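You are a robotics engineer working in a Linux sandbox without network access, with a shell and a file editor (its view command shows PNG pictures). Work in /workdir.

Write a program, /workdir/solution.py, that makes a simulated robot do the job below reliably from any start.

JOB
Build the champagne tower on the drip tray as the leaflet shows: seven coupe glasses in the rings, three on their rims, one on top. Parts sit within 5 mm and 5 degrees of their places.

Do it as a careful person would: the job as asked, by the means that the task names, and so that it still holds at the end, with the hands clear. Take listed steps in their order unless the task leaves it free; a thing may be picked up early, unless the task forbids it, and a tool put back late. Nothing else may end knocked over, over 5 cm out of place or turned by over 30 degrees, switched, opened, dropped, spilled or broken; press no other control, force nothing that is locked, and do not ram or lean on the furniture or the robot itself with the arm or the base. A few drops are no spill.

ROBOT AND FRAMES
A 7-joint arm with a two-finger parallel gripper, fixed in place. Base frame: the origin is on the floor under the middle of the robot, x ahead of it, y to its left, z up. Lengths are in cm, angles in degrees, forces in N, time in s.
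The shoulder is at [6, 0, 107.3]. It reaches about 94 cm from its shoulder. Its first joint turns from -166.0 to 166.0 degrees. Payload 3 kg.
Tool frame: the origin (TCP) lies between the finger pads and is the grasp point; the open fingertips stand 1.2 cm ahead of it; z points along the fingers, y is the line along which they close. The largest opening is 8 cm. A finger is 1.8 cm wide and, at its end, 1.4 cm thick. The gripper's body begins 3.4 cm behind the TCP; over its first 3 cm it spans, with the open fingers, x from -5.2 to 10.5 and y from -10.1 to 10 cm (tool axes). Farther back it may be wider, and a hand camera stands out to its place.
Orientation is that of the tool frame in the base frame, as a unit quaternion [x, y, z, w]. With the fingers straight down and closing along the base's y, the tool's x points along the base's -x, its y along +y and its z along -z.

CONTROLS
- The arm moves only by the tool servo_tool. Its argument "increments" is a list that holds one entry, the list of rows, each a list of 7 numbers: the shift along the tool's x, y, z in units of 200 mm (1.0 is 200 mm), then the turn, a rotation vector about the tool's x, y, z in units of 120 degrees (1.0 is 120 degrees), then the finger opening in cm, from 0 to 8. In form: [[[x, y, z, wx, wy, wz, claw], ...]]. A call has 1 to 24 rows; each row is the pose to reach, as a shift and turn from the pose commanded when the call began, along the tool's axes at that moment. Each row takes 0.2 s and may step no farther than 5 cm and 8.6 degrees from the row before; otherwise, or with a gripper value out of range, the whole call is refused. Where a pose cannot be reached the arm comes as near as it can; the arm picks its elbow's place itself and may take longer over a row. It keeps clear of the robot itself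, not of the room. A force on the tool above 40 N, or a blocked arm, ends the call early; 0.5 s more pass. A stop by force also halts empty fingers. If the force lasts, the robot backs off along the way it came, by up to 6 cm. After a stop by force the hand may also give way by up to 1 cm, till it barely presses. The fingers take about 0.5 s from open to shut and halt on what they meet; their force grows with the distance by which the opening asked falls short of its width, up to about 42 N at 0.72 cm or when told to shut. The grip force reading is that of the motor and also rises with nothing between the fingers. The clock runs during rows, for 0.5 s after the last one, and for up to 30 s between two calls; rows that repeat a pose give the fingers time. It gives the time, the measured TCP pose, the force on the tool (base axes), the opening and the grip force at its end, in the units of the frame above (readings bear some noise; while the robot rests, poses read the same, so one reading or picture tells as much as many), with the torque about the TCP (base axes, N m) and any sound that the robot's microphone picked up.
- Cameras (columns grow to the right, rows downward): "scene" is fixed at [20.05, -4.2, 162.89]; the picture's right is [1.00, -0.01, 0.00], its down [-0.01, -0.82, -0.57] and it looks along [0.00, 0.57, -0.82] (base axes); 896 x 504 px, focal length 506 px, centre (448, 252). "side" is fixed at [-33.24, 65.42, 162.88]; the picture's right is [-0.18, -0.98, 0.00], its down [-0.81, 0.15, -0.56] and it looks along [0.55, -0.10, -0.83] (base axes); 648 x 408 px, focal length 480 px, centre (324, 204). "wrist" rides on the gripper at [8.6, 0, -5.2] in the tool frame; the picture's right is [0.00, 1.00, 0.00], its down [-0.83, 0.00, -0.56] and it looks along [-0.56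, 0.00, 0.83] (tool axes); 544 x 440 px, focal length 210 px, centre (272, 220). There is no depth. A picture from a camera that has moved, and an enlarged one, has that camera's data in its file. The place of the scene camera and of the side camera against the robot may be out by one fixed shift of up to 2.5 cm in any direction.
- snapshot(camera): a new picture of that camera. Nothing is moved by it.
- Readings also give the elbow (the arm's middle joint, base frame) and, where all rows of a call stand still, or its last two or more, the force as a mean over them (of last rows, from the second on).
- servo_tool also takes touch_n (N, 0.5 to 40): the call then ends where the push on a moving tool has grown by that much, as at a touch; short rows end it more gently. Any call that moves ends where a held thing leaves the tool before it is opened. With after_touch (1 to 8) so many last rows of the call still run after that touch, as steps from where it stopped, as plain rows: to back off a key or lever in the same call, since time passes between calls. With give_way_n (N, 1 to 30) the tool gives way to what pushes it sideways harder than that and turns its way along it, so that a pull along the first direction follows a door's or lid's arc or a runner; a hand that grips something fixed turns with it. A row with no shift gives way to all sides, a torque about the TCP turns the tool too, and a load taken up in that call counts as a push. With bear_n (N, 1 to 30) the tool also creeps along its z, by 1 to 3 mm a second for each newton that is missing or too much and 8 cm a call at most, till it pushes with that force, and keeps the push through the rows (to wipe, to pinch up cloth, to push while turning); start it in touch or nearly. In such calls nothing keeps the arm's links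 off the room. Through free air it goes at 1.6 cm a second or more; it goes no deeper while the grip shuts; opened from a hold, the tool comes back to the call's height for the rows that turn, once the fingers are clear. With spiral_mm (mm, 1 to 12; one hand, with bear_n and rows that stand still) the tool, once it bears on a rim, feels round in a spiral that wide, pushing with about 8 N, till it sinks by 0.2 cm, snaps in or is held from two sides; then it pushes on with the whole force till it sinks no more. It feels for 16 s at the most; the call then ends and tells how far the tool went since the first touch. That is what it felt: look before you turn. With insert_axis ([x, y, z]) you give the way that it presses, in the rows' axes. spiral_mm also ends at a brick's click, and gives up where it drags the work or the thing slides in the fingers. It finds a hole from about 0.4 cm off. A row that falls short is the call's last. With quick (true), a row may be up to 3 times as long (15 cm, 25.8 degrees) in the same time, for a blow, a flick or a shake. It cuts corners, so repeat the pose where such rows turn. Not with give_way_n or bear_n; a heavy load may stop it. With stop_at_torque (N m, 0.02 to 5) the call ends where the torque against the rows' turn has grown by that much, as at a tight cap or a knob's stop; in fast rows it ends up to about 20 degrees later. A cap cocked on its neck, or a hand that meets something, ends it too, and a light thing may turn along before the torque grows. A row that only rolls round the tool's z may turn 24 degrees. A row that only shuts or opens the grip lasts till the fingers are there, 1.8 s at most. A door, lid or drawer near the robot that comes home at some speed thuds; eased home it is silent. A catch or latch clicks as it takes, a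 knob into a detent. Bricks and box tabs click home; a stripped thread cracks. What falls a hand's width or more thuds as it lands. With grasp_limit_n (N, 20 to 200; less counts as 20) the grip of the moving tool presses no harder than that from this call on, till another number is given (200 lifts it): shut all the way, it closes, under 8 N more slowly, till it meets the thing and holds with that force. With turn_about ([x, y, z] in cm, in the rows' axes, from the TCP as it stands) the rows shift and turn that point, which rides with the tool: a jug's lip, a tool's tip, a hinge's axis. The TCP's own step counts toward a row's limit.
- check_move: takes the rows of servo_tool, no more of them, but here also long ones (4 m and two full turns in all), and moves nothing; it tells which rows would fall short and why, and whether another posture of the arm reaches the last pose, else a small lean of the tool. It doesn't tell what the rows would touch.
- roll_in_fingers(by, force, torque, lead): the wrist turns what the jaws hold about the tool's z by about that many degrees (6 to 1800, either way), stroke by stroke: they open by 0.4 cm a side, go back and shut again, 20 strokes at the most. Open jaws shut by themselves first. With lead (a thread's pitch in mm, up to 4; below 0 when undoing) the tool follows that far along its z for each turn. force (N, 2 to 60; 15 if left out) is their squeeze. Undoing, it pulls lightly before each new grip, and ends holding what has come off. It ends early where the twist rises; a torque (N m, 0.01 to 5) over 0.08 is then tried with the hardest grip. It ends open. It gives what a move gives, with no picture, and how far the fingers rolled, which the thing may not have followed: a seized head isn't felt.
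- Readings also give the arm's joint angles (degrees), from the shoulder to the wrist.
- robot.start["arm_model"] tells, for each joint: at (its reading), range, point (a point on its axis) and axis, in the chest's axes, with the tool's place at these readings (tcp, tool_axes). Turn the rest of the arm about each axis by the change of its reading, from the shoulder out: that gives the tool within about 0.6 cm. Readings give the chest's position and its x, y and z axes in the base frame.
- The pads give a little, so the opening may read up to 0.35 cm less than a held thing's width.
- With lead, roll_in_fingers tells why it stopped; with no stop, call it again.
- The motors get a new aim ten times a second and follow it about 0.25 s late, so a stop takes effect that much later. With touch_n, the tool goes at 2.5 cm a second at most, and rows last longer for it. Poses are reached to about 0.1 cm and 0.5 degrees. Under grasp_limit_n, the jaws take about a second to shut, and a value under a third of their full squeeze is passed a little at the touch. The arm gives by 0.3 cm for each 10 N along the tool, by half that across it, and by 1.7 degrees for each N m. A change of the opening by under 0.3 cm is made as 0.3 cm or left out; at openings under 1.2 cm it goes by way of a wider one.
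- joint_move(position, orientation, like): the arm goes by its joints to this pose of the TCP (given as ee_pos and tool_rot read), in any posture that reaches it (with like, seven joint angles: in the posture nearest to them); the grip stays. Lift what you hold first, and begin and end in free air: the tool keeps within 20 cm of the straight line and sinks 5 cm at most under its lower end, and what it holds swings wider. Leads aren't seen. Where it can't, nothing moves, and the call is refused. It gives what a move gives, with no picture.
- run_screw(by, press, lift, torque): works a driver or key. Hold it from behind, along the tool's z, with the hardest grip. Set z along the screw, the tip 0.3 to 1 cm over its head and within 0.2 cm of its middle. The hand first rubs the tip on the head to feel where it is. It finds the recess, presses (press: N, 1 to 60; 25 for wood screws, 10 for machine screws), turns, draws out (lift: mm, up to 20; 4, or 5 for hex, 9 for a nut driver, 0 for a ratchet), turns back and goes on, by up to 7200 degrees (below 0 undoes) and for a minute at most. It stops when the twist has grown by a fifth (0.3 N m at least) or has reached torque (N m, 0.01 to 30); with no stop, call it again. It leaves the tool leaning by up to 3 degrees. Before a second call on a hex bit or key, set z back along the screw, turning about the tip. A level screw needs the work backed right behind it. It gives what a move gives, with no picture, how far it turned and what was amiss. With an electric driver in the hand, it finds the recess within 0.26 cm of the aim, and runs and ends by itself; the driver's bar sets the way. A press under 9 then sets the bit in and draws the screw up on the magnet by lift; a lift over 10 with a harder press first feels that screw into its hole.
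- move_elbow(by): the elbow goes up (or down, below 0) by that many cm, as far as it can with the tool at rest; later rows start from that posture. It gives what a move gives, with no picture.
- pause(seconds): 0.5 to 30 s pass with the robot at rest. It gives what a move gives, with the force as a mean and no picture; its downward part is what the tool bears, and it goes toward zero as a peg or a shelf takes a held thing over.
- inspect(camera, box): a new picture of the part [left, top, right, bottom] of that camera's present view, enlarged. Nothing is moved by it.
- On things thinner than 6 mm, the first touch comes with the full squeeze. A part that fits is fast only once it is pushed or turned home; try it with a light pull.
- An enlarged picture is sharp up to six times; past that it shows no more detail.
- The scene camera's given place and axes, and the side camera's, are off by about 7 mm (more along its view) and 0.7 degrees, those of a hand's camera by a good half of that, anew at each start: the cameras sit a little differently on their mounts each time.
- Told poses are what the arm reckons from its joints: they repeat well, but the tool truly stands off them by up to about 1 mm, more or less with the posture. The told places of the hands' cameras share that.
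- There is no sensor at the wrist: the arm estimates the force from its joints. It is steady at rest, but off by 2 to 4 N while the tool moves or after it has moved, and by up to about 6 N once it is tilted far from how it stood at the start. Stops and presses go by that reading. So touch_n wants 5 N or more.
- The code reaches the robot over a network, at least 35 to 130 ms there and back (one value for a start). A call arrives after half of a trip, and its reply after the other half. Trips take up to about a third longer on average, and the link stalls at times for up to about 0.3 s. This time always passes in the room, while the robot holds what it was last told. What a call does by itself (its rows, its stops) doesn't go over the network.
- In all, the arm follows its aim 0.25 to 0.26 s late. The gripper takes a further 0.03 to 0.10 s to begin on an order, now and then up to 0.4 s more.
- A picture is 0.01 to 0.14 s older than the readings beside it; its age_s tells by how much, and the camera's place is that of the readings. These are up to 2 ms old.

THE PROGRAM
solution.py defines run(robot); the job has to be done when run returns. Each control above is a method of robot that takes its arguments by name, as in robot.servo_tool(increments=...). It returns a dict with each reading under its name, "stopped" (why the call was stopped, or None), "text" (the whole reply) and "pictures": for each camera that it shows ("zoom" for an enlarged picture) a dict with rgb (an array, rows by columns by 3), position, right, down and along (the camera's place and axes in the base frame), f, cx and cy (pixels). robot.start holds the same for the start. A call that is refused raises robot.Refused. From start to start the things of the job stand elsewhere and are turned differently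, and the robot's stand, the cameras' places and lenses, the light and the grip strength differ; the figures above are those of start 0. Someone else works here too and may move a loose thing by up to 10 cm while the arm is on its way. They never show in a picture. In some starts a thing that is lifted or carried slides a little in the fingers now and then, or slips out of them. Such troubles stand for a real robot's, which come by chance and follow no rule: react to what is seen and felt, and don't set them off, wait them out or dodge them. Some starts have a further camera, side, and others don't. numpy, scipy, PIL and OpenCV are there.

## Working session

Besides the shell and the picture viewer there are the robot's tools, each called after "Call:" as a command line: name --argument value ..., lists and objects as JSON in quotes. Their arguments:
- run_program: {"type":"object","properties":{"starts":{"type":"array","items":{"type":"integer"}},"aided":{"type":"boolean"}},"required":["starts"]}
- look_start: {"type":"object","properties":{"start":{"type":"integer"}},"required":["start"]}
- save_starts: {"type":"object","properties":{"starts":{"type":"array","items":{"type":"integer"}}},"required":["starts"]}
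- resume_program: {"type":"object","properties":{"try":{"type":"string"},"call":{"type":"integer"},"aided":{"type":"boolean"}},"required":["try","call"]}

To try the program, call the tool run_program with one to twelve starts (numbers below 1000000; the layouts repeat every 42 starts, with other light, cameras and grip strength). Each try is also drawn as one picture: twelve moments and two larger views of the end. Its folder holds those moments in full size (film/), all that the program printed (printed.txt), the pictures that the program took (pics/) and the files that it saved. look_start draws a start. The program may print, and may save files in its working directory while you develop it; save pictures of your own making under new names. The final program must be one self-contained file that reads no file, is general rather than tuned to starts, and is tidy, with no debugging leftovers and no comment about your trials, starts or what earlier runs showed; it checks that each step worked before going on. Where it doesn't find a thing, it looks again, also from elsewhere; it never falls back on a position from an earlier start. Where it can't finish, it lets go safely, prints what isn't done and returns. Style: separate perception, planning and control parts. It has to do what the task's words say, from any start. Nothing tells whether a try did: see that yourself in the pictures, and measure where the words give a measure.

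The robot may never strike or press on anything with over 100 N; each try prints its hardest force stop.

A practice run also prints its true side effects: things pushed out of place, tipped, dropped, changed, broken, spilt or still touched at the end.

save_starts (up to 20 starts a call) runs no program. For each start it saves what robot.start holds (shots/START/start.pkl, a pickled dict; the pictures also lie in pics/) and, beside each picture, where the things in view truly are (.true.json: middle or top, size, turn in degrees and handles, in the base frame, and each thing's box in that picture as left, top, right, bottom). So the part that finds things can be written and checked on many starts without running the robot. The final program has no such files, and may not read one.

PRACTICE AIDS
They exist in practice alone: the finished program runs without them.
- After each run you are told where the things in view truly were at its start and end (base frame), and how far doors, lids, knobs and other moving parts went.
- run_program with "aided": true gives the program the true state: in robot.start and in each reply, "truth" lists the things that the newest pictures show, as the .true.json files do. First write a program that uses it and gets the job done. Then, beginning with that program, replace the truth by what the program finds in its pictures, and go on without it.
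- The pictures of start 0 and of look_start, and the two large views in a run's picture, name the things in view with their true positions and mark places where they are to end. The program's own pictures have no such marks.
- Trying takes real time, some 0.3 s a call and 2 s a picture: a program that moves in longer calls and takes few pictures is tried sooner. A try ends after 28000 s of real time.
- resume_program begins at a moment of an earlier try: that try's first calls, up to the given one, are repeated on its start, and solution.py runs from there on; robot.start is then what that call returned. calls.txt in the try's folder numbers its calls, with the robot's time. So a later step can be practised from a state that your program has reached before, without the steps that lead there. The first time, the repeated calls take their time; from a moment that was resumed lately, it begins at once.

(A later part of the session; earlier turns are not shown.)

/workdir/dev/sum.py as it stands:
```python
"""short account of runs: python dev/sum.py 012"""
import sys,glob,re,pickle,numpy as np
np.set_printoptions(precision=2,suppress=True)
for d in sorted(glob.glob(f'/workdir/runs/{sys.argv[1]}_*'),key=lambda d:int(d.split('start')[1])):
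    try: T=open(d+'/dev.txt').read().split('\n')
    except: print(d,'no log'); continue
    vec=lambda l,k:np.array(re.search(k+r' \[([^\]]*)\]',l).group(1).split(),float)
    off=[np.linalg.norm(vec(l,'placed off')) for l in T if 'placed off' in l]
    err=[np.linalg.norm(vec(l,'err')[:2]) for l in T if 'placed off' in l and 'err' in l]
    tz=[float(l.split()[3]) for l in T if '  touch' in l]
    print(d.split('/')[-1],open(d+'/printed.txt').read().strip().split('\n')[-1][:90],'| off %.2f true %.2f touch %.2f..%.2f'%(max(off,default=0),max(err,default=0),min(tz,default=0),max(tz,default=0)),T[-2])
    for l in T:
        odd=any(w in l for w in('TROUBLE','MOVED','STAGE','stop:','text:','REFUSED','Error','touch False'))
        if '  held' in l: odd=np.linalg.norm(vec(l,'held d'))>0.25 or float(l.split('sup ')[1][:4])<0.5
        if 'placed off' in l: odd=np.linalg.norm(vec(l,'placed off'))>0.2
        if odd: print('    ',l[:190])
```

```bash
cd /workdir && python dev/sum.py 012
```

```text
012_start0 Not done: the arm stopped on its way (None); 0 of 11 glasses stand in the tower. | off 0.00 true 0.00 touch 0.00..0.00 [37] real 27 s
     [25] text: out of reach, approached as far as the arm can: row 3 (row 3: the arm would meet the robot's body; short by 3.8 cm and 2.0 degrees)
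     [36] text: out of reach, approached as far as the arm can: row 6 (row 6: the arm would meet the robot's body; short by 2.6 cm and 2.0 degrees)
     [37] text: out of reach, approached as far as the arm can: row 1 (row 1: the arm would meet the robot's body; short by 1.5 cm and 0.0 degrees)
     [37] TROUBLE in take_stock the arm stopped on its way (None)
012_start4 Not done: no glass can be brought to the next place; 0 of 11 glasses stand in the tower. | off 0.15 true 0.19 touch -0.08..0.05 [844] real 799 s
     [56]   see MOVED
     [110]   touch False -0.06 [-2.9, 0.1, 2.8]
012_start6 Not done: the drip tray is gone; 10 of 11 glasses stand in the tower. | off 0.11 true 0.18 touch -0.08..0.13 [300] real 318 s
     [47] REFUSED joint_move it found no way there; nothing moved
     [51] REFUSED joint_move it found no way there; nothing moved
     [69]   held d [-0.28  0.15  0.15] tilt 1.5 sup 0.72 err [-0.21  0.19  0.03] tilt 1 w 7.06
     [72]   held d [ 0.22 -0.21 -0.01] tilt 0.8 sup 0.75 err [-0.14  0.07  0.02] tilt 1 w 7.06
     [255] stop: stopped in row 13: the force on the tool passed its limit at 69 N (the readings are from after the stop); the commanded pose is now the measured one [72.45, -9.01, 108.15] [-1.4,
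     [255] TROUBLE in pick the arm stopped on its way (stopped in row 13: the force on the tool passed its limit at 69 N (the readings are from after the stop); the commanded pose is now the meas
     [258] stop: stopped in row 4: the force on the tool passed its limit at 40 N (the readings are from after the stop); the commanded pose is now the measured one [71.87, -6.79, 112.81] [-2.7, 
     [289] REFUSED joint_move it found no way there; nothing moved
     [293] REFUSED joint_move it found no way there; nothing moved
     [300] TROUBLE in take_stock the drip tray is gone
012_start20 The tower stands. | off 0.14 true 0.14 touch -0.07..0.03 [270] real 306 s
     [44] REFUSED joint_move it found no way there; nothing moved
     [48] REFUSED joint_move it found no way there; nothing moved
```

```bash
cd /workdir && ls . src dev runs && wc -l src/*.py && cat src/0_head.py src/1_perception.py
```

```text
.:
build.sh
dev
mont.py
pics
runs
shots
solution.py
src
start0
survey.py
v

dev:
base.py
draw.py
geom.py
hook.py
lib.py
load.py
rect.py
sum.py
survey_main.py
t_carve.py
t_held.py
t_held2.py
t_kin.py
t_leaf.py
t_plan.py
t_tray.py
truth.py

runs:
002_start1
004_start4
005_start4
006_start4
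007_start4
008_start15
008_start27
008_start3
008_start7
009_start0
009_start20
009_start24
009_start4
009_start6
009_start8
010_start0
010_start4
011_start0
011_start4
012_start0
012_start20
012_start4
012_start6

src:
0_head.py
1_perception.py
2_poses.py
3a_kin.py
3b_plan.py
4_control.py
5_job.py
  104 src/0_head.py
  410 src/1_perception.py
   60 src/2_poses.py
   50 src/3a_kin.py
  220 src/3b_plan.py
   91 src/4_control.py
  279 src/5_job.py
 1214 total
"""Build a champagne tower of eleven coupes (7 + 3 + 1) on the drip tray.

Perception fits the tray's rings and the glasses' gold rims in the pictures and carves out the
free room; planning picks slots, grips and ways; control moves the arm and checks every step.
Lengths are in cm and angles in degrees. A glass's place is the middle of its foot's underside.
"""
from dataclasses import dataclass, replace
from functools import cached_property

import cv2
import numpy as np
from scipy import ndimage
from scipy.optimize import least_squares
from scipy.spatial.transform import Rotation

UP = np.array([0.0, 0.0, 1.0])

GLASS_HEIGHT = 8.8
GLASS_RADIUS = 3.65
GOLD_HEIGHT = 8.72          # middle line of the gold band
GOLD_RADIUS = 3.53
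FOOT_RADIUS = 2.92
FOOT_EDGE = 0.1             # height of the foot's outline
WALL_FLARE = 7.0            # slope of the bowl's wall at the rim
WALL_RADIUS = 3.45

TRAY_RADIUS = 12.9          # heights of the tray count from the table
TRAY_HEIGHT = 1.9
TRAY_FLOOR = 0.5
RING_TOP = 0.93
RING_RADIUS = 3.37
RING_PITCH = 7.6

LEAFLET_WIDTH = 42.0
LEAFLET_DEPTH = 19.5
LEAFLET_HEIGHT = 26.5
LEAFLET_SLOPE = 2.0         # rise of its face for each cm back

TALLEST = 30.0              # room left over the table for things not seen yet
ROOM_HALF = 70              # how far from the tray the room is mapped


class Trouble(Exception):
    """A step did not work as planned."""


def unit(angle):
    """Level unit vectors with the given headings."""
    a = np.radians(angle)
    return np.stack([np.cos(a), np.sin(a), np.zeros_like(a)], -1)


def heading(vector):
    return np.degrees(np.arctan2(vector[..., 1], vector[..., 0]))


def level_distance(a, b):
    return np.linalg.norm((np.asarray(a) - b)[..., :2], axis=-1)


def without(feet, foot):
    return [other for other in feet if np.linalg.norm(other - foot) > 2.0]


def wrap(angle, period=360.0):
    return (angle + period / 2) % period - period / 2


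def turn(rotation_vector):
    return Rotation.from_rotvec(np.array(rotation_vector, float), degrees=True).as_matrix()


def turn_vector(matrix):
    return Rotation.from_matrix(matrix).as_rotvec(degrees=True)


@dataclass(frozen=True, eq=False)
class Tray:
    centre: np.ndarray      # on the table
    yaw: float              # heading of one outer ring

    def rings(self):
        return self.centre + np.vstack([np.zeros(3), RING_PITCH * unit(self.yaw + 60.0 * np.arange(6))])


@dataclass(frozen=True, eq=False)
class Leaflet:
    edge: np.ndarray        # middle of its front edge on the table
    yaw: float              # heading of one who reads it


@dataclass(frozen=True, eq=False)
class Glass:
    foot: np.ndarray
    axis: np.ndarray

    @property
    def tilt(self):
        return float(np.degrees(np.arccos(np.clip(self.axis[2], -1, 1))))

    @property
    def top(self):
        return self.foot + GLASS_HEIGHT * self.axis


# ---------------------------------------------------------------------------------------------
# Perception
# ---------------------------------------------------------------------------------------------

class View:
    """A picture with its camera. The mount is the camera's shift and turn from its told pose."""

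    def __init__(self, picture, mount=None):
        self.rgb = np.asarray(picture["rgb"], np.float32)
        self.told_place = np.array(picture["position"], float)
        self.told_axes = np.column_stack([picture["right"], picture["down"], picture["along"]])
        self.focal = float(picture["f"])
        self.middle = np.array([picture["cx"], picture["cy"]], float)
        self.size = np.array(self.rgb.shape[1::-1])
        self.remount(np.zeros(6) if mount is None else mount)

    def remount(self, mount):
        self.place = self.told_place + self.told_axes @ mount[:3]
        self.axes = self.told_axes @ turn(mount[3:])

    def project(self, points):
        """Pixels of points, and the pixels that one cm covers there (NaN behind the camera)."""
        local = (points - self.place) @ self.axes
        scale = self.focal / np.where(local[..., 2] > 1.0, local[..., 2], np.nan)
        return self.middle + local[..., :2] * scale[..., None], scale

    def sample(self, image, points, outside=0.0):
        """The image's values at a two-dimensional array of points."""
        pixels = np.nan_to_num(self.project(points)[0] - 0.5, nan=-9.0).astype(np.float32)
        return cv2.remap(image.astype(np.float32), np.clip(pixels, -9, 9999), None, cv2.INTER_LINEAR,
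                         borderValue=outside)

    def box(self, points, border):
        """The part of the picture that holds the points."""
        pixels = self.project(points)[0].reshape(-1, 2)
        low = np.clip(np.nanmin(pixels, 0) - border, 0, self.size - 32)
        high = np.clip(np.nanmax(pixels, 0) + border, low + 32, self.size)
        return [int(v) for v in (*low, *high)]

    @property
    def green(self):
        return self.rgb[..., 1]

    @property
    def gold(self):
        return self.rgb[..., 1] - self.rgb[..., 2]

    @cached_property
    def teal(self):
        red, green, blue = np.moveaxis(cv2.GaussianBlur(self.rgb, (0, 0), 1.0) + 8, 2, 0)
        return np.log((green + blue) / (2 * red))

    @property
    def copper(self):
        red, green, blue = np.moveaxis(cv2.GaussianBlur(self.rgb, (0, 0), 0.8), 2, 0)
        redness = (red - green) / (red + 20)
        return (redness > 0.14) & (green - blue > -0.1 * (red - green)) & (green - blue < 0.9 * (red - green))


def plane(centre, half, step):
    """A level square grid of points."""
    ticks = step * np.arange(-round(half / step), round(half / step) + 1)
    x, y = np.meshgrid(ticks, ticks, indexing="ij")
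    return centre + np.dstack([x, y, np.zeros_like(x)])


def band(inner, outer, step):
    """A kernel that averages over a ring-shaped band."""
    radius = np.linalg.norm(plane(np.zeros(3), outer + step, step), axis=2)
    kernel = np.clip(np.minimum(radius - inner, outer - radius) / step + 0.5, 0, 1)
    return (kernel / kernel.sum()).astype(np.float32)


def average(image, kernel):
    return cv2.filter2D(image, -1, kernel, borderType=cv2.BORDER_CONSTANT)


def thin_lines(image, width):
    return cv2.morphologyEx(np.ascontiguousarray(image), cv2.MORPH_TOPHAT,
                            cv2.getStructuringElement(cv2.MORPH_ELLIPSE, (width, width)))


def circle(centre, radius, axis=UP, count=60):
    across = np.cross([0.0, 1.0, 0.0], axis)
    across /= np.linalg.norm(across)
    spokes = unit(np.arange(count) * 360.0 / count)
    return centre + radius * (spokes[:, :1] * across + spokes[:, 1:2] * np.cross(axis, across))


class Trace:
    """Where a picture shows the lines that are expected near some circles."""

    def __init__(self, view, image, circles, reach, contrast):
        pixels, scale = view.project(circles)
        along = np.roll(pixels, -1, -2) - np.roll(pixels, 1, -2)
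        normal = np.stack([along[..., 1], -along[..., 0]], -1)
        normal /= np.linalg.norm(normal, axis=-1, keepdims=True) + 1e-9
        pixels, normal, scale = pixels.reshape(-1, 2), normal.reshape(-1, 2), scale.ravel()
        offsets = np.linspace(-reach, reach, 41)
        spots = pixels[:, None] + (normal * scale[:, None])[:, None] * offsets[:, None] - 0.5
        spots = np.nan_to_num(spots, nan=-9.0)
        profiles = ndimage.map_coordinates(image, [spots[..., 1], spots[..., 0]], order=1, cval=np.nan)
        self.in_view = ~np.isnan(profiles).any(1)
        profiles = np.nan_to_num(profiles)
        index = np.arange(len(offsets))
        peak = profiles[:, 5:-5].argmax(1)[:, None] + 5
        top = np.take_along_axis(profiles, peak, 1)
        base = np.maximum(np.where(index < peak, profiles, np.inf).min(1),
                          np.where(index > peak, profiles, np.inf).min(1))[:, None]
        excess = profiles - (base + 0.3 * (top - base))
        run = np.cumsum(excess <= 0, 1)
        weight = np.clip(excess, 0, 0.2 * np.abs(top - base)) * (run == np.take_along_axis(run, peak, 1))
        shift = weight @ offsets / (weight.sum(1) + 1e-9)
        self.view = view
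        self.found = self.in_view & ((top - base)[:, 0] > contrast)
        self.pixels = (pixels + normal * (shift * scale)[:, None])[self.found]
        self.normal = (normal / scale[:, None])[self.found]

    def errors(self, circles):
        """How far, in cm across the line of sight, the circles lie from what was found."""
        pixels = self.view.project(circles)[0].reshape(-1, 2)[self.found]
        return np.nan_to_num(((pixels - self.pixels) * self.normal).sum(1), nan=5.0)

    def support(self, circles, within=0.08):
        """The share of the circles that the picture confirms."""
        return np.sum(np.abs(self.errors(circles)) < within) / len(self.found)


def solve(errors, start, scale):
    return least_squares(errors, start, loss="cauchy", f_scale=scale, max_nfev=30).x


def ring_circles(tray):
    return np.array([circle(c + RING_TOP * UP, RING_RADIUS) for c in tray.rings()])


def spot_tray(view, around, half, heights):
    """A rough place of the tray from its copper wall: (score, centre on the table)."""
    step, copper, best = 0.5, view.copper, (0.0, None)
    wall, outside, inside = band(11.2, 12.6, step), band(13.8, 15.5, step), band(0.0, 9.5, step)
    for height in heights:
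        grid = plane(np.array([around[0], around[1], height + 0.7 * TRAY_HEIGHT]), half, step)
        seen = view.sample(copper, grid)
        score = (average(seen, wall) - average(seen, outside)) * (average(seen, inside) < 0.6)
        cell = np.unravel_index(score.argmax(), score.shape)
        if score[cell] > best[0]:
            best = (float(score[cell]), np.array([*grid[cell][:2], height]))
    return best


def match_rings(view, centre, heights):
    """The best match of the seven rings near a rough centre, sought along the line of sight."""
    step, best = 0.15, (-1.0, None)
    lines = np.clip(thin_lines(view.green, 7) / 40, 0, 1)
    yaws = np.arange(0.0, 60.0, 1.5)
    shifts = np.rint(RING_PITCH * unit(yaws[:, None] + 60.0 * np.arange(6))[..., :2] / step).astype(int)
    kernel = band(RING_RADIUS - 0.2, RING_RADIUS + 0.2, step)
    for height in heights:
        middle = view.place + (centre - view.place) * (height - view.place[2]) / (centre[2] - view.place[2])
        grid = plane(middle + RING_TOP * UP, 14.0, step)
        fit = average(view.sample(lines, grid), kernel)
        low, high = len(grid) // 2 - 15, len(grid) // 2 + 16
        for yaw, ring_shifts in zip(yaws, shifts):
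            score = fit[low:high, low:high] + sum(fit[low + i:high + i, low + j:high + j] for i, j in ring_shifts)
            i, j = np.unravel_index(score.argmax(), score.shape)
            if score[i, j] > best[0]:
                best = (score[i, j], Tray(grid[low + i, low + j] - RING_TOP * UP, yaw))
    return best[1]


def fit_tray(views, guesses, mount=None, free_height=True):
    """Refine the tray from a guess for each view and, if a mount is given, the camera's mount with it.

    Gives the tray, the mount and the share of the rings that the views confirm.
    """
    def unpack(values):
        if mount is not None:
            for view in views:
                view.remount(values[4:])
        return ring_circles(Tray(values[:3], values[3]))

    def errors(values):
        circles = unpack(values)
        pull = [0.05 * values[4:], [0.0 if free_height else 30 * (values[2] - first.centre[2])]]
        return np.concatenate([trace.errors(circles) for trace in traces] + pull)

    first = guesses[0]
    values = np.concatenate([first.centre, [first.yaw], [] if mount is None else mount])
    expected = [ring_circles(Tray(guess.centre, first.yaw + wrap(guess.yaw - first.yaw, 60.0))) for guess in guesses]
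    for reach, scale in ((0.8, 0.3), (0.6, 0.1), (0.45, 0.04)):
        traces = [Trace(view, view.green, circles, reach, 18) for view, circles in zip(views, expected)]
        values = solve(errors, values, scale)
        expected = [unpack(values)] * len(views)
    return Tray(values[:3], values[3]), values[4:], np.mean([trace.support(expected[0]) for trace in traces])


def find_tray(view, around, half, heights):
    """The tray in a picture of the hand camera, or None."""
    _, centre = spot_tray(view, around, half, heights)
    if centre is None:
        return None
    free_height = len(heights) > 1
    tray = match_rings(view, centre, centre[2] + (np.arange(-3.0, 3.1, 0.6) if free_height else np.zeros(1)))
    tray, _, support = fit_tray([view], [tray], free_height=free_height)
    return tray if support > 0.45 else None


def tray_in_place(view, tray):
    circles = ring_circles(tray)
    trace = Trace(view, view.green, circles, 0.45, 18)
    return trace.support(circles, 0.2) > 0.38 * trace.in_view.mean()


def gold_circle(glass):
    return circle(glass.foot + GOLD_HEIGHT * glass.axis, GOLD_RADIUS, glass.axis)


def fit_standing(view, foot, reach=0.9):
    """Refine the place of a glass that stands upright at a known height: (foot, support)."""
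    def rim(values):
        return gold_circle(Glass(np.append(values, foot[2]), UP))

    values = np.array(foot[:2])
    for span, scale in ((reach, 0.2), (0.5, 0.05)):
        trace = Trace(view, view.gold, rim(values), span, 12)
        if trace.found.sum() < 10:
            return foot, 0.0
        values = solve(lambda v: trace.errors(rim(v)), values, scale)
    return np.append(values, foot[2]), trace.support(rim(values), 0.12)


def find_foot(view, glass):
    """The middle of the pale disc that shows near where the glass's foot is expected, or None."""
    step, half = 0.05, 16
    level = plane(FOOT_EDGE * UP, FOOT_RADIUS + 1.2, step)
    grid = glass.foot + level @ turn(np.degrees(np.cross(UP, glass.axis))).T
    image, corner = view.sample(view.green, grid), len(grid) // 2 - half

    def shade(radius, spoke):
        i, j = corner + np.rint(radius * spoke[:2] / step).astype(int)
        return image[i:i + 2 * half + 1, j:j + 2 * half + 1]

    rises = [np.min([shade(FOOT_RADIUS - inset, spoke) for inset in (0.08, 0.3, 0.55)], 0)
             - shade(FOOT_RADIUS + 0.08, spoke) for spoke in unit(np.arange(0.0, 360.0, 5.0))]
    votes = ndimage.gaussian_filter(np.clip(np.array(rises) / 30, 0, 1).mean(0), 0.7)
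    i, j = np.unravel_index(votes.argmax(), votes.shape)
    rival = np.where(np.hypot(*np.ogrid[-i:len(votes) - i, -j:len(votes) - j]) > 0.35 / step, votes, 0).max()
    return grid[corner + i, corner + j] if votes[i, j] > 1.3 * rival else None


def fit_glass(view, guess):
    """Place and tilt of a glass seen from close by, from its rim and its foot: (glass, support)."""
    def unpack(values):
        axis = turn([values[3], values[4], 0.0]) @ guess.axis
        return Glass(guess.top + values[:3] - GLASS_HEIGHT * axis, axis)

    def errors(values):
        glass = unpack(values)
        parts = [rim.errors(gold_circle(glass)), np.repeat(0.4 * values[:2], 20), 0.002 * values[3:]]
        if foot is not None:
            pixels, scale = view.project(np.array([glass.foot + FOOT_EDGE * glass.axis, foot]))
            parts.append(np.repeat(0.5 * (pixels[0] - pixels[1]) / scale[0], 60))
        return np.concatenate(parts)

    values, foot = np.zeros(5), None
    for scale in (0.15, 0.1, 0.05):
        rim = Trace(view, view.gold, gold_circle(unpack(values)), 0.5, 15)
        if rim.found.sum() < 20:
            return guess, 0.0
        values = solve(errors, values, scale)
        foot = find_foot(view, unpack(values))
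    return unpack(values), rim.support(gold_circle(unpack(values)), 0.1)


def follow_held(view, guess, hinge):
    """A held glass, which may have sunk in the fingers or swung about the hinge: (glass, support)."""
    fits = [fit_glass(view, guess)]
    if fits[0][1] < 0.6:
        axes = [turn(angle * hinge) @ guess.axis for angle in (0, 8, -8, 16, -16, 25, -25)]
        fits += [fit_glass(view, Glass(guess.top - drop * UP - GLASS_HEIGHT * axis, axis))
                 for axis in axes for drop in (0.0, 0.5, 1.0, 1.5)]
    return max(fits, key=lambda fit: fit[1] + 0.1 * (fit is fits[0]))


def find_glasses(view, around, half):
    """The glasses that stand upright at the height of the point around: [(foot, support)]."""
    step = 0.25
    lines = np.clip((thin_lines(cv2.GaussianBlur(view.gold, (0, 0), 0.6), 9) - 6) / 14, 0, 1)
    grid = plane(around + GOLD_HEIGHT * UP, half, step)
    seen = view.sample(lines, grid)
    score = average(cv2.dilate(seen, np.ones((2, 2))), band(GOLD_RADIUS - 0.15, GOLD_RADIUS + 0.15, step))
    score -= average(seen, band(1.5, GOLD_RADIUS - 0.9, step))
    peaks = (score > 0.3) & (score == ndimage.maximum_filter(score, 21))
    found = []
    for centre in grid[peaks][np.argsort(-score[peaks])][:20]:
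        foot, support = fit_standing(view, centre - GOLD_HEIGHT * UP)
        if support > 0.5 and all(level_distance(foot, other) > 6 for other, _ in found):
            found.append((foot, support))
    return found


def table_colour(views, tray):
    """The bluish green of the table top beside the tray."""
    around = np.array([circle(tray.centre, TRAY_RADIUS + gap) for gap in (2.0, 3.0, 4.0)])
    return float(np.nanpercentile([view.sample(view.teal, around, np.nan) for view in views], 60))


def bare_table(view, colour):
    return cv2.erode((np.abs(view.teal - colour - 0.03) < 0.11).astype(np.uint8), np.ones((3, 3)))


def find_leaflet(views, tray, colour):
    """The leaflet near the tray: a patch of table that no picture shows bare, with paper over it."""
    step, best = 0.5, (0.45, None)
    grid = plane(tray.centre, 55.0, step)
    bare = np.max([view.sample(bare_table(view, colour), grid) for view in views], 0)
    along, back = np.meshgrid(np.arange(-40, 40.1, step), np.arange(TRAY_RADIUS - 3, 40, step), indexing="ij")
    width, margin, depth = round(LEAFLET_WIDTH / step), 4, 12
    for yaw in np.arange(0.0, 360.0, 1.0):
        cells = (along[..., None] * unit(yaw - 90.0) + back[..., None] * unit(yaw) + 55.0) / step
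        sums = cv2.integral(ndimage.map_coordinates(bare, [cells[..., 0], cells[..., 1]], order=1))

        def mean(left, right, near, far):
            i, j = np.ogrid[margin:len(sums) - width - margin, margin:sums.shape[1] - depth]
            total = sums[i + right, j + far] - sums[i + left, j + far] - sums[i + right, j + near] + sums[i + left, j + near]
            return total / (right - left) / (far - near)

        sides = mean(-margin, 0, 0, depth) + mean(width, width + margin, 0, depth)
        score = 0.6 * mean(0, width, -margin, 0) + 0.2 * sides - 2 * mean(0, width, 0, depth)
        i, j = np.unravel_index(score.argmax(), score.shape)
        if score[i, j] > best[0]:
            edge = (along[i + margin, 0] + LEAFLET_WIDTH / 2) * unit(yaw - 90.0) + back[0, j + margin] * unit(yaw)
            best = (score[i, j], Leaflet(tray.centre + edge, yaw))
    return best[1]


def map_heights(views, tray, leaflet, feet, colour, shoulder):
    """How high the things other than glasses stand, on a 1 cm grid about the tray.

    A cell is free once a picture shows the bare table behind it. Of the other cells those count
    that stand on a patch which is never seen bare, or join one and hide the table from several views.
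    """
    grid, levels = plane(tray.centre, ROOM_HALF, 1.0), np.arange(5.0, TALLEST + 0.5)
    masks = [bare_table(view, colour) for view in views]
    table = ndimage.binary_opening(np.max([view.sample(mask, grid) for view, mask in zip(views, masks)], 0) > 0.9)

    def on_table(points):
        cells = np.moveaxis((points - grid[0, 0])[..., :2], -1, 0)
        return ndimage.map_coordinates(table, cells, order=0)

    fingers = ndimage.binary_dilation(~np.any(masks, 0), iterations=3)
    free, hiding = np.zeros((2, *table.shape, len(levels)), int)
    for view, mask in zip(views, masks):
        height, mask = view.place[2] - tray.centre[2], np.where(fingers, 0.5, mask)
        for index, level in enumerate(levels[levels < height - 1]):
            seen = view.sample(mask, grid + level * UP, np.nan)
            free[..., index] += seen > 0.9
            hiding[..., index] += (seen < 0.1) & on_table(view.place + (grid - view.place) * height / (height - level))
    past_edge = np.any([on_table(shoulder + share * (grid - shoulder)) for share in np.linspace(0, 1, 80)], 0)
    along, back = np.abs((grid - leaflet.edge) @ unit(leaflet.yaw - 90.0)), (grid - leaflet.edge) @ unit(leaflet.yaw)
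    known = (along < LEAFLET_WIDTH / 2 + 3) & (back > -3) & (back < LEAFLET_DEPTH)
    known |= level_distance(grid, tray.centre) < TRAY_RADIUS + 2
    for foot in feet:
        known |= level_distance(grid, foot) < GLASS_RADIUS + 1.2
    standing = (free == 0) & ndimage.binary_opening(past_edge & ~table & ~known)[..., None]
    solid = ndimage.binary_propagation(standing, mask=standing | (free == 0) & (hiding >= 3) & ~known[..., None])
    heights = np.where(solid, levels + 0.5, 0.0).max(2)
    paper = np.clip((back + 0.5) * LEAFLET_SLOPE, 0, LEAFLET_HEIGHT) * (along < LEAFLET_WIDTH / 2 + 0.5)
    return np.maximum(heights, paper * (back < LEAFLET_DEPTH))


def gather_glasses(views, tray):
    """The feet of the glasses on the table that at least two views agree on."""
    sightings = [(np.linalg.norm(view.place - foot) / support, foot) for view in views
                 for foot, support in find_glasses(view, tray.centre, 60.0) if off_tray(foot, tray)]
    groups = []
    for _, foot in sorted(sightings, key=lambda pair: pair[0]):
        group = next((group for group in groups if level_distance(foot, group[0]) < 2.0), None)
        if group is None:
            groups.append([foot])
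        else:
            group.append(foot)
    return [np.median(group[:3], 0) for group in groups if len(group) > 1]


def agreed_foot(views, guess):
    """The foot of a glass near the guess as the nearest views agree on it, or None."""
    nearest = sorted(views, key=lambda view: level_distance(view.place, guess))[:6]
    feet = np.array([foot for foot, support in (fit_standing(view, guess) for view in nearest) if support > 0.5])
    agreeing = [foot for foot in feet if level_distance(foot, np.median(feet, 0)) < 0.3]
    return np.mean(agreeing, 0) if len(agreeing) >= 3 else None


def off_tray(foot, tray):
    return level_distance(foot, tray.centre) > TRAY_RADIUS + 2.0


def follow_glasses(view, feet, around, tray):
    """The feet once more, with those that have been moved near a point put where the picture shows them."""
    seen = [foot for foot, support in find_glasses(view, around, 24.0) if support > 0.6 and off_tray(foot, tray)]
    feet = list(feet)
    for new in seen:
        if all(level_distance(new, foot) > 1.0 for foot in feet):
            gone = [foot for foot in feet if level_distance(new, foot) < 13.0
                    and fit_standing(view, foot, 0.6)[1] < 0.35]
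            if gone:
                feet = without(feet, min(gone, key=lambda foot: level_distance(new, foot)))
            feet = without(feet, new) + [new]
    return feet
```

```bash
cd /workdir && cat src/2_poses.py src/3a_kin.py src/3b_plan.py
```

```text
# ---------------------------------------------------------------------------------------------
# Planning: poses and ways
# ---------------------------------------------------------------------------------------------

def pointing_down(yaw):
    """Axes of the tool with the fingers straight down and the camera's side at this heading."""
    return np.column_stack([unit(yaw), unit(yaw - 90.0), -UP])


@dataclass(frozen=True, eq=False)
class Pose:
    place: np.ndarray
    axes: np.ndarray

    def shifted(self, shift):
        return Pose(self.place + shift, self.axes)

    def at_height(self, z):
        return Pose(np.array([*self.place[:2], z]), self.axes)


class Ways:
    """Ways that swing about the shoulder and never turn the wrist across its stop."""

    WRIST_STOP = 45.0       # heading of the camera's side against the arm that the wrist can't pass

    def __init__(self, shoulder):
        self.shoulder = shoulder

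    def wrist_turn(self, yaw, swing):
        return (yaw - swing - self.WRIST_STOP) % 360 + self.WRIST_STOP

    def numbers(self, pose):
        """Heading and distance from the shoulder, height, wrist turn, and the tool's lean."""
        pivot = np.cross(-UP, pose.axes[:, 2])
        lean = turn(pivot / (np.linalg.norm(pivot) + 1e-12) * np.degrees(np.arccos(min(1.0, -pose.axes[2, 2]))))
        yaw, swing = heading(lean.T @ pose.axes[:, 0]), heading(pose.place - self.shoulder)
        return np.array([swing, level_distance(pose.place, self.shoulder), pose.place[2], self.wrist_turn(yaw, swing),
                         *turn_vector(pointing_down(yaw).T @ pose.axes)])

    def pose(self, numbers):
        swing, distance, z, wrist = numbers[:4]
        place = np.array([*(self.shoulder + distance * unit(swing))[:2], z])
        return Pose(place, pointing_down(swing + wrist) @ turn(numbers[4:]))

    def between(self, start, goal, shares):
        a, b = self.numbers(start), self.numbers(goal)
        return [self.pose(a + (b - a) * share) for share in shares]

    def steps(self, start, goal, shift, angle):
        """How many even steps of at most this shift and angle the way takes."""
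        poses = self.between(start, goal, np.linspace(0, 1, 5))
        return 4 * max(max(np.linalg.norm(b.place - a.place) / shift,
                           np.linalg.norm(turn_vector(a.axes.T @ b.axes)) / angle) for a, b in zip(poses, poses[1:]))

    def sample(self, start, goal, shift, angle):
        count = max(1, int(np.ceil(self.steps(start, goal, shift, angle))))
        return self.between(start, goal, np.arange(1, count + 1) / count)



class Kinematics:
    """The arm's joints for many poses at once."""

    SPARE = np.array([4.0, 6.0, 6.0, 3.5, 10.0, 8.0, 12.0])     # kept from the joints' ends
    LEAST_BEND = 48.0

    def __init__(self, start):
        model = start["arm_model"]
        chest, origin = np.array(start["chest axes"], float).T, np.array(start["chest position"], float)
        self.home = np.array(model["at"], float)
        self.points = origin + np.array(model["point"]) @ chest.T
        self.axes = np.array(model["axis"]) @ chest.T
        self.axes /= np.linalg.norm(self.axes, axis=1, keepdims=True)
        self.tool = Pose(origin + chest @ model["tcp"], chest @ np.array(model["tool_axes"]).T)
        self.low, self.high = np.array(model["range"], float).T + [self.SPARE, -self.SPARE]
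        self.low[3] = self.LEAST_BEND
        self.shoulder = self.points[0]
        self.ways = Ways(self.shoulder)

    def forward(self, joints):
        """Points and axes of the joints, and place and axes of the tool."""
        rotation, shift = np.tile(np.eye(3), (len(joints), 1, 1)), np.zeros((len(joints), 3))
        points, axes = [], []
        for point, axis, angle in zip(self.points, self.axes, (joints - self.home).T):
            points.append(rotation @ point + shift)
            axes.append(rotation @ axis)
            rotation = rotation @ turn(angle[:, None] * axis)
            shift = points[-1] - rotation @ point
        return np.stack(points, 1), np.stack(axes, 1), rotation @ self.tool.place + shift, rotation @ self.tool.axes

    def inverse(self, poses):
        """Joint angles with the elbow up, and whether they reach each pose with some travel to spare."""
        places, axes = np.array([pose.place for pose in poses]), np.array([pose.axes for pose in poses])
        swing = heading(places - self.shoulder)
        wrist = self.ways.wrist_turn(heading(axes[:, :, 1]) + 90.0, swing)
        joints = np.tile([0.0, 15.0, 0.0, 115.0, 0.0, 55.0, 0.0], (len(places), 1))
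        joints[:, 0], joints[:, 6] = swing, 180.0 - wrist
        moving = [0, 1, 3, 4, 5, 6]
        for _ in range(12):
            points, spins, place, tool_axes = self.forward(joints)
            twist = np.radians(turn_vector(axes @ tool_axes.transpose(0, 2, 1)))
            miss = np.hstack([places - place, 20 * twist])
            slopes = np.dstack([np.cross(spins, place[:, None] - points), 20 * spins])[:, moving]
            step = np.degrees(np.linalg.solve(slopes @ slopes.transpose(0, 2, 1) + 2 * np.eye(6),
                                              slopes @ miss[..., None])[..., 0])
            joints[:, moving] += step / np.maximum(1.0, np.abs(step).max(1, keepdims=True) / 25)
        inside = np.all((joints > self.low) & (joints < self.high), 1)
        return joints, inside & (np.linalg.norm(miss, axis=1) < 0.2)


# ---------------------------------------------------------------------------------------------
# Planning: grips, clearances and transfers
# ---------------------------------------------------------------------------------------------

@dataclass(frozen=True)
class Grip:
    """A hold from above: across the bowl (side 0), or with the bowl's wall between the fingers."""
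    side: int
    lean: float             # of the tool, about the line along which the fingers close

    @property
    def opening(self):
        return 2.4 if self.side else 8.0

    @property
    def closing(self):
        return 0.0 if self.side else 6.0

    def holds(self, width):
        return 0.08 < width < 0.8 if self.side else 6.6 < width < 7.5

    def pose(self, foot, yaw):
        flat = pointing_down(yaw)
        place = foot + (GLASS_HEIGHT - (0.5 if self.side else 0.8)) * UP + self.side * WALL_RADIUS * flat[:, 1]
        return Pose(place, flat @ turn([self.side * WALL_FLARE, 0.0, 0.0]) @ turn([0.0, self.lean, 0.0]))


GRIPS = [Grip(0, lean) for lean in (0, 12, -12, 24, -24, 35, -35)] + [Grip(1, 0), Grip(-1, 0)]
YAWS = np.arange(0.0, 360.0, 5.0)


@dataclass(frozen=True, eq=False)
class Transfer:
    source: np.ndarray
    target: np.ndarray
    grip: Grip
    pick_yaw: float
    place_yaw: float


@dataclass(frozen=True, eq=False)
class Held:
    """A glass in the fingers, as it was at one pose of the tool."""
    glass: Glass
    pose: Pose

    def at(self, pose):
        rotation = pose.axes @ self.pose.axes.T
        return Glass(pose.place + rotation @ (self.glass.foot - self.pose.place), rotation @ self.glass.axis)


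def box_points(low, high):
    """Points on the faces of a box."""
    ticks = [np.linspace(a, b, int((b - a) / 2.2) + 2) for a, b in zip(low, high)]
    points = np.stack(np.meshgrid(*ticks), -1).reshape(-1, 3)
    return points[np.any((points == low) | (points == high), 1)]


def finger_points(opening):
    return np.array([[x, side * (opening / 2 + share * thickness), z] for x in (-0.9, 0.0, 0.9) for side in (-1, 1)
                     for share in (0, 1) for z, thickness in ((1.2, 1.4), (-0.8, 1.8), (-3.0, 2.5))])


def glass_gap(points, feet):
    """The distance of points from the nearest glass."""
    gap = np.full(points.shape[:-1], 99.0)
    for foot in feet:
        out, above = level_distance(points, foot) - GLASS_RADIUS, points[..., 2] - foot[2] - GLASS_HEIGHT
        gap = np.minimum(gap, np.hypot(np.maximum(out, 0), np.maximum(above, 0)) + np.minimum(np.maximum(out, above), 0))
    return gap


class Space:
    """Rates poses by how clear the arm stays: below 0 is too close, 1 is at ease."""

    HAND = np.vstack([box_points((-3.3, -10.3, -10.0), (3.3, 10.3, -3.4)),
                      box_points((-5.2, -3.3, -10.0), (10.5, 3.3, -3.4))])
    BASE_RADIUS = 9.0

    def __init__(self, kinematics, tray, heights):
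        self.kinematics = kinematics
        grid = plane(tray.centre, ROOM_HALF, 1.0)
        self.origin = grid[0, 0]
        base = level_distance(grid, kinematics.shoulder) < self.BASE_RADIUS
        heights = np.where(base, kinematics.shoulder[2] - tray.centre[2] + self.BASE_RADIUS, heights)
        self.gaps = ndimage.distance_transform_edt(np.arange(70) > heights[..., None]) - 0.5

    def room_gap(self, points):
        return ndimage.map_coordinates(self.gaps, np.moveaxis(points - self.origin, -1, 0), order=1, mode="nearest")

    def arm_balls(self, joints):
        """Balls that cover the wrist and the forearm: middles and radii."""
        points, axes, _, tool_axes = self.kinematics.forward(joints)
        elbow, wrist, flange = points[:, 3], points[:, 4], points[:, 6]
        balls = [(flange - length * tool_axes[:, :, 2], 5.0) for length in (3, 8, 13)]
        balls += [(wrist + length * axes[:, 5], 5.5) for length in (-1.5, 3.5)]
        balls += [(wrist + share * (elbow - wrist) + aside * axes[:, 5], 6.0)
                  for share, aside in ((0.15, 4.0), (0.3, 3.0), (0.45, 0.0), (0.6, 0.0))]
        return np.stack([middle for middle, _ in balls], 1), np.array([radius for _, radius in balls])

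    def ease(self, poses, opening, feet, load=None):
        """The load is what the hand carries, as points in the tool's frame."""
        joints, reached = self.kinematics.inverse(poses)
        ease = np.full(len(poses), -9.0)
        if not reached.any():
            return ease
        _, _, places, axes = self.kinematics.forward(joints[reached])
        parts = [(finger_points(opening), 0.6), (self.HAND, 0.8)] + ([] if load is None else [(load, 1.5)])
        parts = [(places[:, None] + points @ axes.transpose(0, 2, 1), 0.0, least) for points, least in parts]
        parts.append((*self.arm_balls(joints[reached]), 1.5))
        ease[reached] = np.min([np.minimum(glass_gap(points, feet) - radii - least,
                                           (self.room_gap(points) - radii - 1.0) / 3).min(1)
                                for points, radii, least in parts], 0)
        return np.minimum(ease, 1.0)


def seating(pose, glass, target):
    """The pose that stands the glass, held so at the given pose, upright on the target."""
    pivot = np.cross(glass.axis, UP)
    righting = turn(np.degrees(pivot)) if glass.tilt > 1.5 else np.eye(3)
    return Pose(target + righting @ (pose.place - glass.foot), righting @ pose.axes)


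def overhead_pose(kinematics, point):
    """A pose from which the hand camera looks straight down from the point, or from as near it as it gets."""
    swing, wanted = heading(point - kinematics.shoulder), level_distance(point, kinematics.shoulder) - 4.0
    poses = [kinematics.ways.pose(np.array([swing, distance, point[2], 350.0, 0.0, 35.0, 0.0]))
             for distance in sorted(np.arange(20.0, 90.0, 2.0), key=lambda distance: abs(distance - wanted))]
    joints, reached = kinematics.inverse(poses)
    return poses[np.argmax(reached & (joints[:, 1] > -60) & (joints[:, 3] > 56))]


class Planner:
    """Chooses the order of the places, and for each one a glass, a grip and a way."""

    def __init__(self, space, tray, leaflet):
        self.space, self.tray, self.leaflet = space, tray, leaflet
        self.ways = space.kinematics.ways

    def slots(self):
        """The tower's places in the leaflet's order. The outer rings end where the hand has most room."""
        centre, *outer = self.tray.rings() + TRAY_FLOOR * UP
        last = np.argmin([self.costs(ring, [centre, *outer]).min() + 0.01 * ring @ unit(self.leaflet.yaw)
                          for ring in outer])
        front = self.leaflet.yaw + 180.0
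        front += wrap(self.tray.yaw + 30.0 - front, 60.0)
        second = centre + GLASS_HEIGHT * UP + RING_PITCH / np.sqrt(3) * unit(front + np.array([120.0, 240.0, 0.0]))
        return [centre, *outer[last + 1:], *outer[:last + 1], *second, centre + 2 * GLASS_HEIGHT * UP]

    def wrist_turns(self, foot):
        return self.ways.wrist_turn(YAWS, heading(foot - self.ways.shoulder))

    def costs(self, foot, feet, grips=GRIPS):
        """What it costs to hold a glass at this place, for each grip and yaw; infinite where it can't be done."""
        rows = []
        for grip in grips:
            ease = self.space.ease([grip.pose(foot, yaw) for yaw in YAWS], grip.opening, without(feet, foot))
            cost = (1 - ease) ** 2 + 0.006 * abs(grip.lean) + 0.4 * abs(grip.side)
            rows.append(np.where(ease > 0, cost + 0.001 * np.abs(self.wrist_turns(foot) - 215.0), np.inf))
        return np.array(rows)

    def route(self, start, goal, opening, feet, heights, load=None):
        """The two upper corners of a way that rises, swings over and sinks; None if there is none."""
        for z in heights:
            if z < goal.place[2]:
                continue
            up, over = start.at_height(z), goal.at_height(z)
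            shafts = self.ways.sample(start, up, 3.0, 10.0) + self.ways.sample(goal, over, 3.0, 10.0)
            if (self.space.kinematics.inverse(shafts)[1].all()
                    and self.space.ease([up, *self.ways.sample(up, over, 2.0, 8.0)], opening, feet, load).min() > 0):
                return up, over
        return None

    def empty_route(self, start, goal, feet):
        heights = self.tray.centre[2] + np.array([34.0, 38.0, 30.0, 26.0, 22.0, 18.0, 15.0])
        return self.route(start, goal, 8.0, feet, heights)

    def loaded_route(self, start, goal, grip, glass, feet):
        """The lowest clear way for the glass that the hand holds at the start."""
        outline = np.vstack([circle(glass.foot + height * glass.axis, radius, glass.axis, 12)
                             for height, radius in ((0.0, FOOT_RADIUS), (0.0, 1.0), (6.0, 3.3), (GLASS_HEIGHT, GLASS_RADIUS))])
        heights = max(start.place[2], goal.place[2]) + np.arange(3.0, 34.0, 2.0)
        return self.route(start, goal, grip.opening, feet, heights, (outline - start.place) @ start.axes)

    def best_transfer(self, sources, targets, feet):
        """The cheapest transfer between (place, costs) pairs that has a clear way, or None."""
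        choices = []
        for source, pick_costs in sources:
            for target, place_costs in targets:
                twist = np.abs(self.wrist_turns(source)[:, None] - self.wrist_turns(target))
                total = pick_costs[:, :, None] + place_costs[:, None, :] + 0.002 * twist
                for grip, costs in zip(GRIPS, total):
                    i, j = np.unravel_index(costs.argmin(), costs.shape)
                    if np.isfinite(costs[i, j]):
                        choices.append((costs[i, j], Transfer(source, target, grip, YAWS[i], YAWS[j])))
        for _, choice in sorted(choices, key=lambda pair: pair[0])[:12]:
            start, goal = choice.grip.pose(choice.source, choice.pick_yaw), choice.grip.pose(choice.target, choice.place_yaw)
            if self.loaded_route(start, goal, choice.grip, Glass(choice.source, UP), without(feet, choice.source)):
                return choice
        return None

    def next_transfer(self, slot, loose, built, spots):
        """Awkward glasses go first, while the tower is low: to the slot, or else to a free spot on the table."""
        feet = loose + built
        sources = [(foot, self.costs(foot, feet)) for foot in loose]
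        direct = [(slot, self.costs(slot, feet))]
        astray = [(foot, costs) for foot, costs in sources if np.linalg.norm(foot - slot) < GLASS_RADIUS]
        if astray:
            return self.best_transfer(astray, direct, feet)
        awkward = [(foot, costs) for foot, costs in sources if self.is_awkward(foot)]
        handy = [(spot, self.costs(spot, feet)) for spot in spots
                 if awkward and not self.is_awkward(spot) and glass_gap(spot, feet) > GLASS_RADIUS + 1.0]
        return (self.best_transfer(awkward, direct, feet) or self.best_transfer(awkward, handy, feet)
                or self.best_transfer(sources, direct, feet))

    def is_awkward(self, foot):
        """Whether the upright hand is ill at ease at this place, whichever way it turns."""
        return self.costs(foot, [], GRIPS[:1]).min() > 0.4
```

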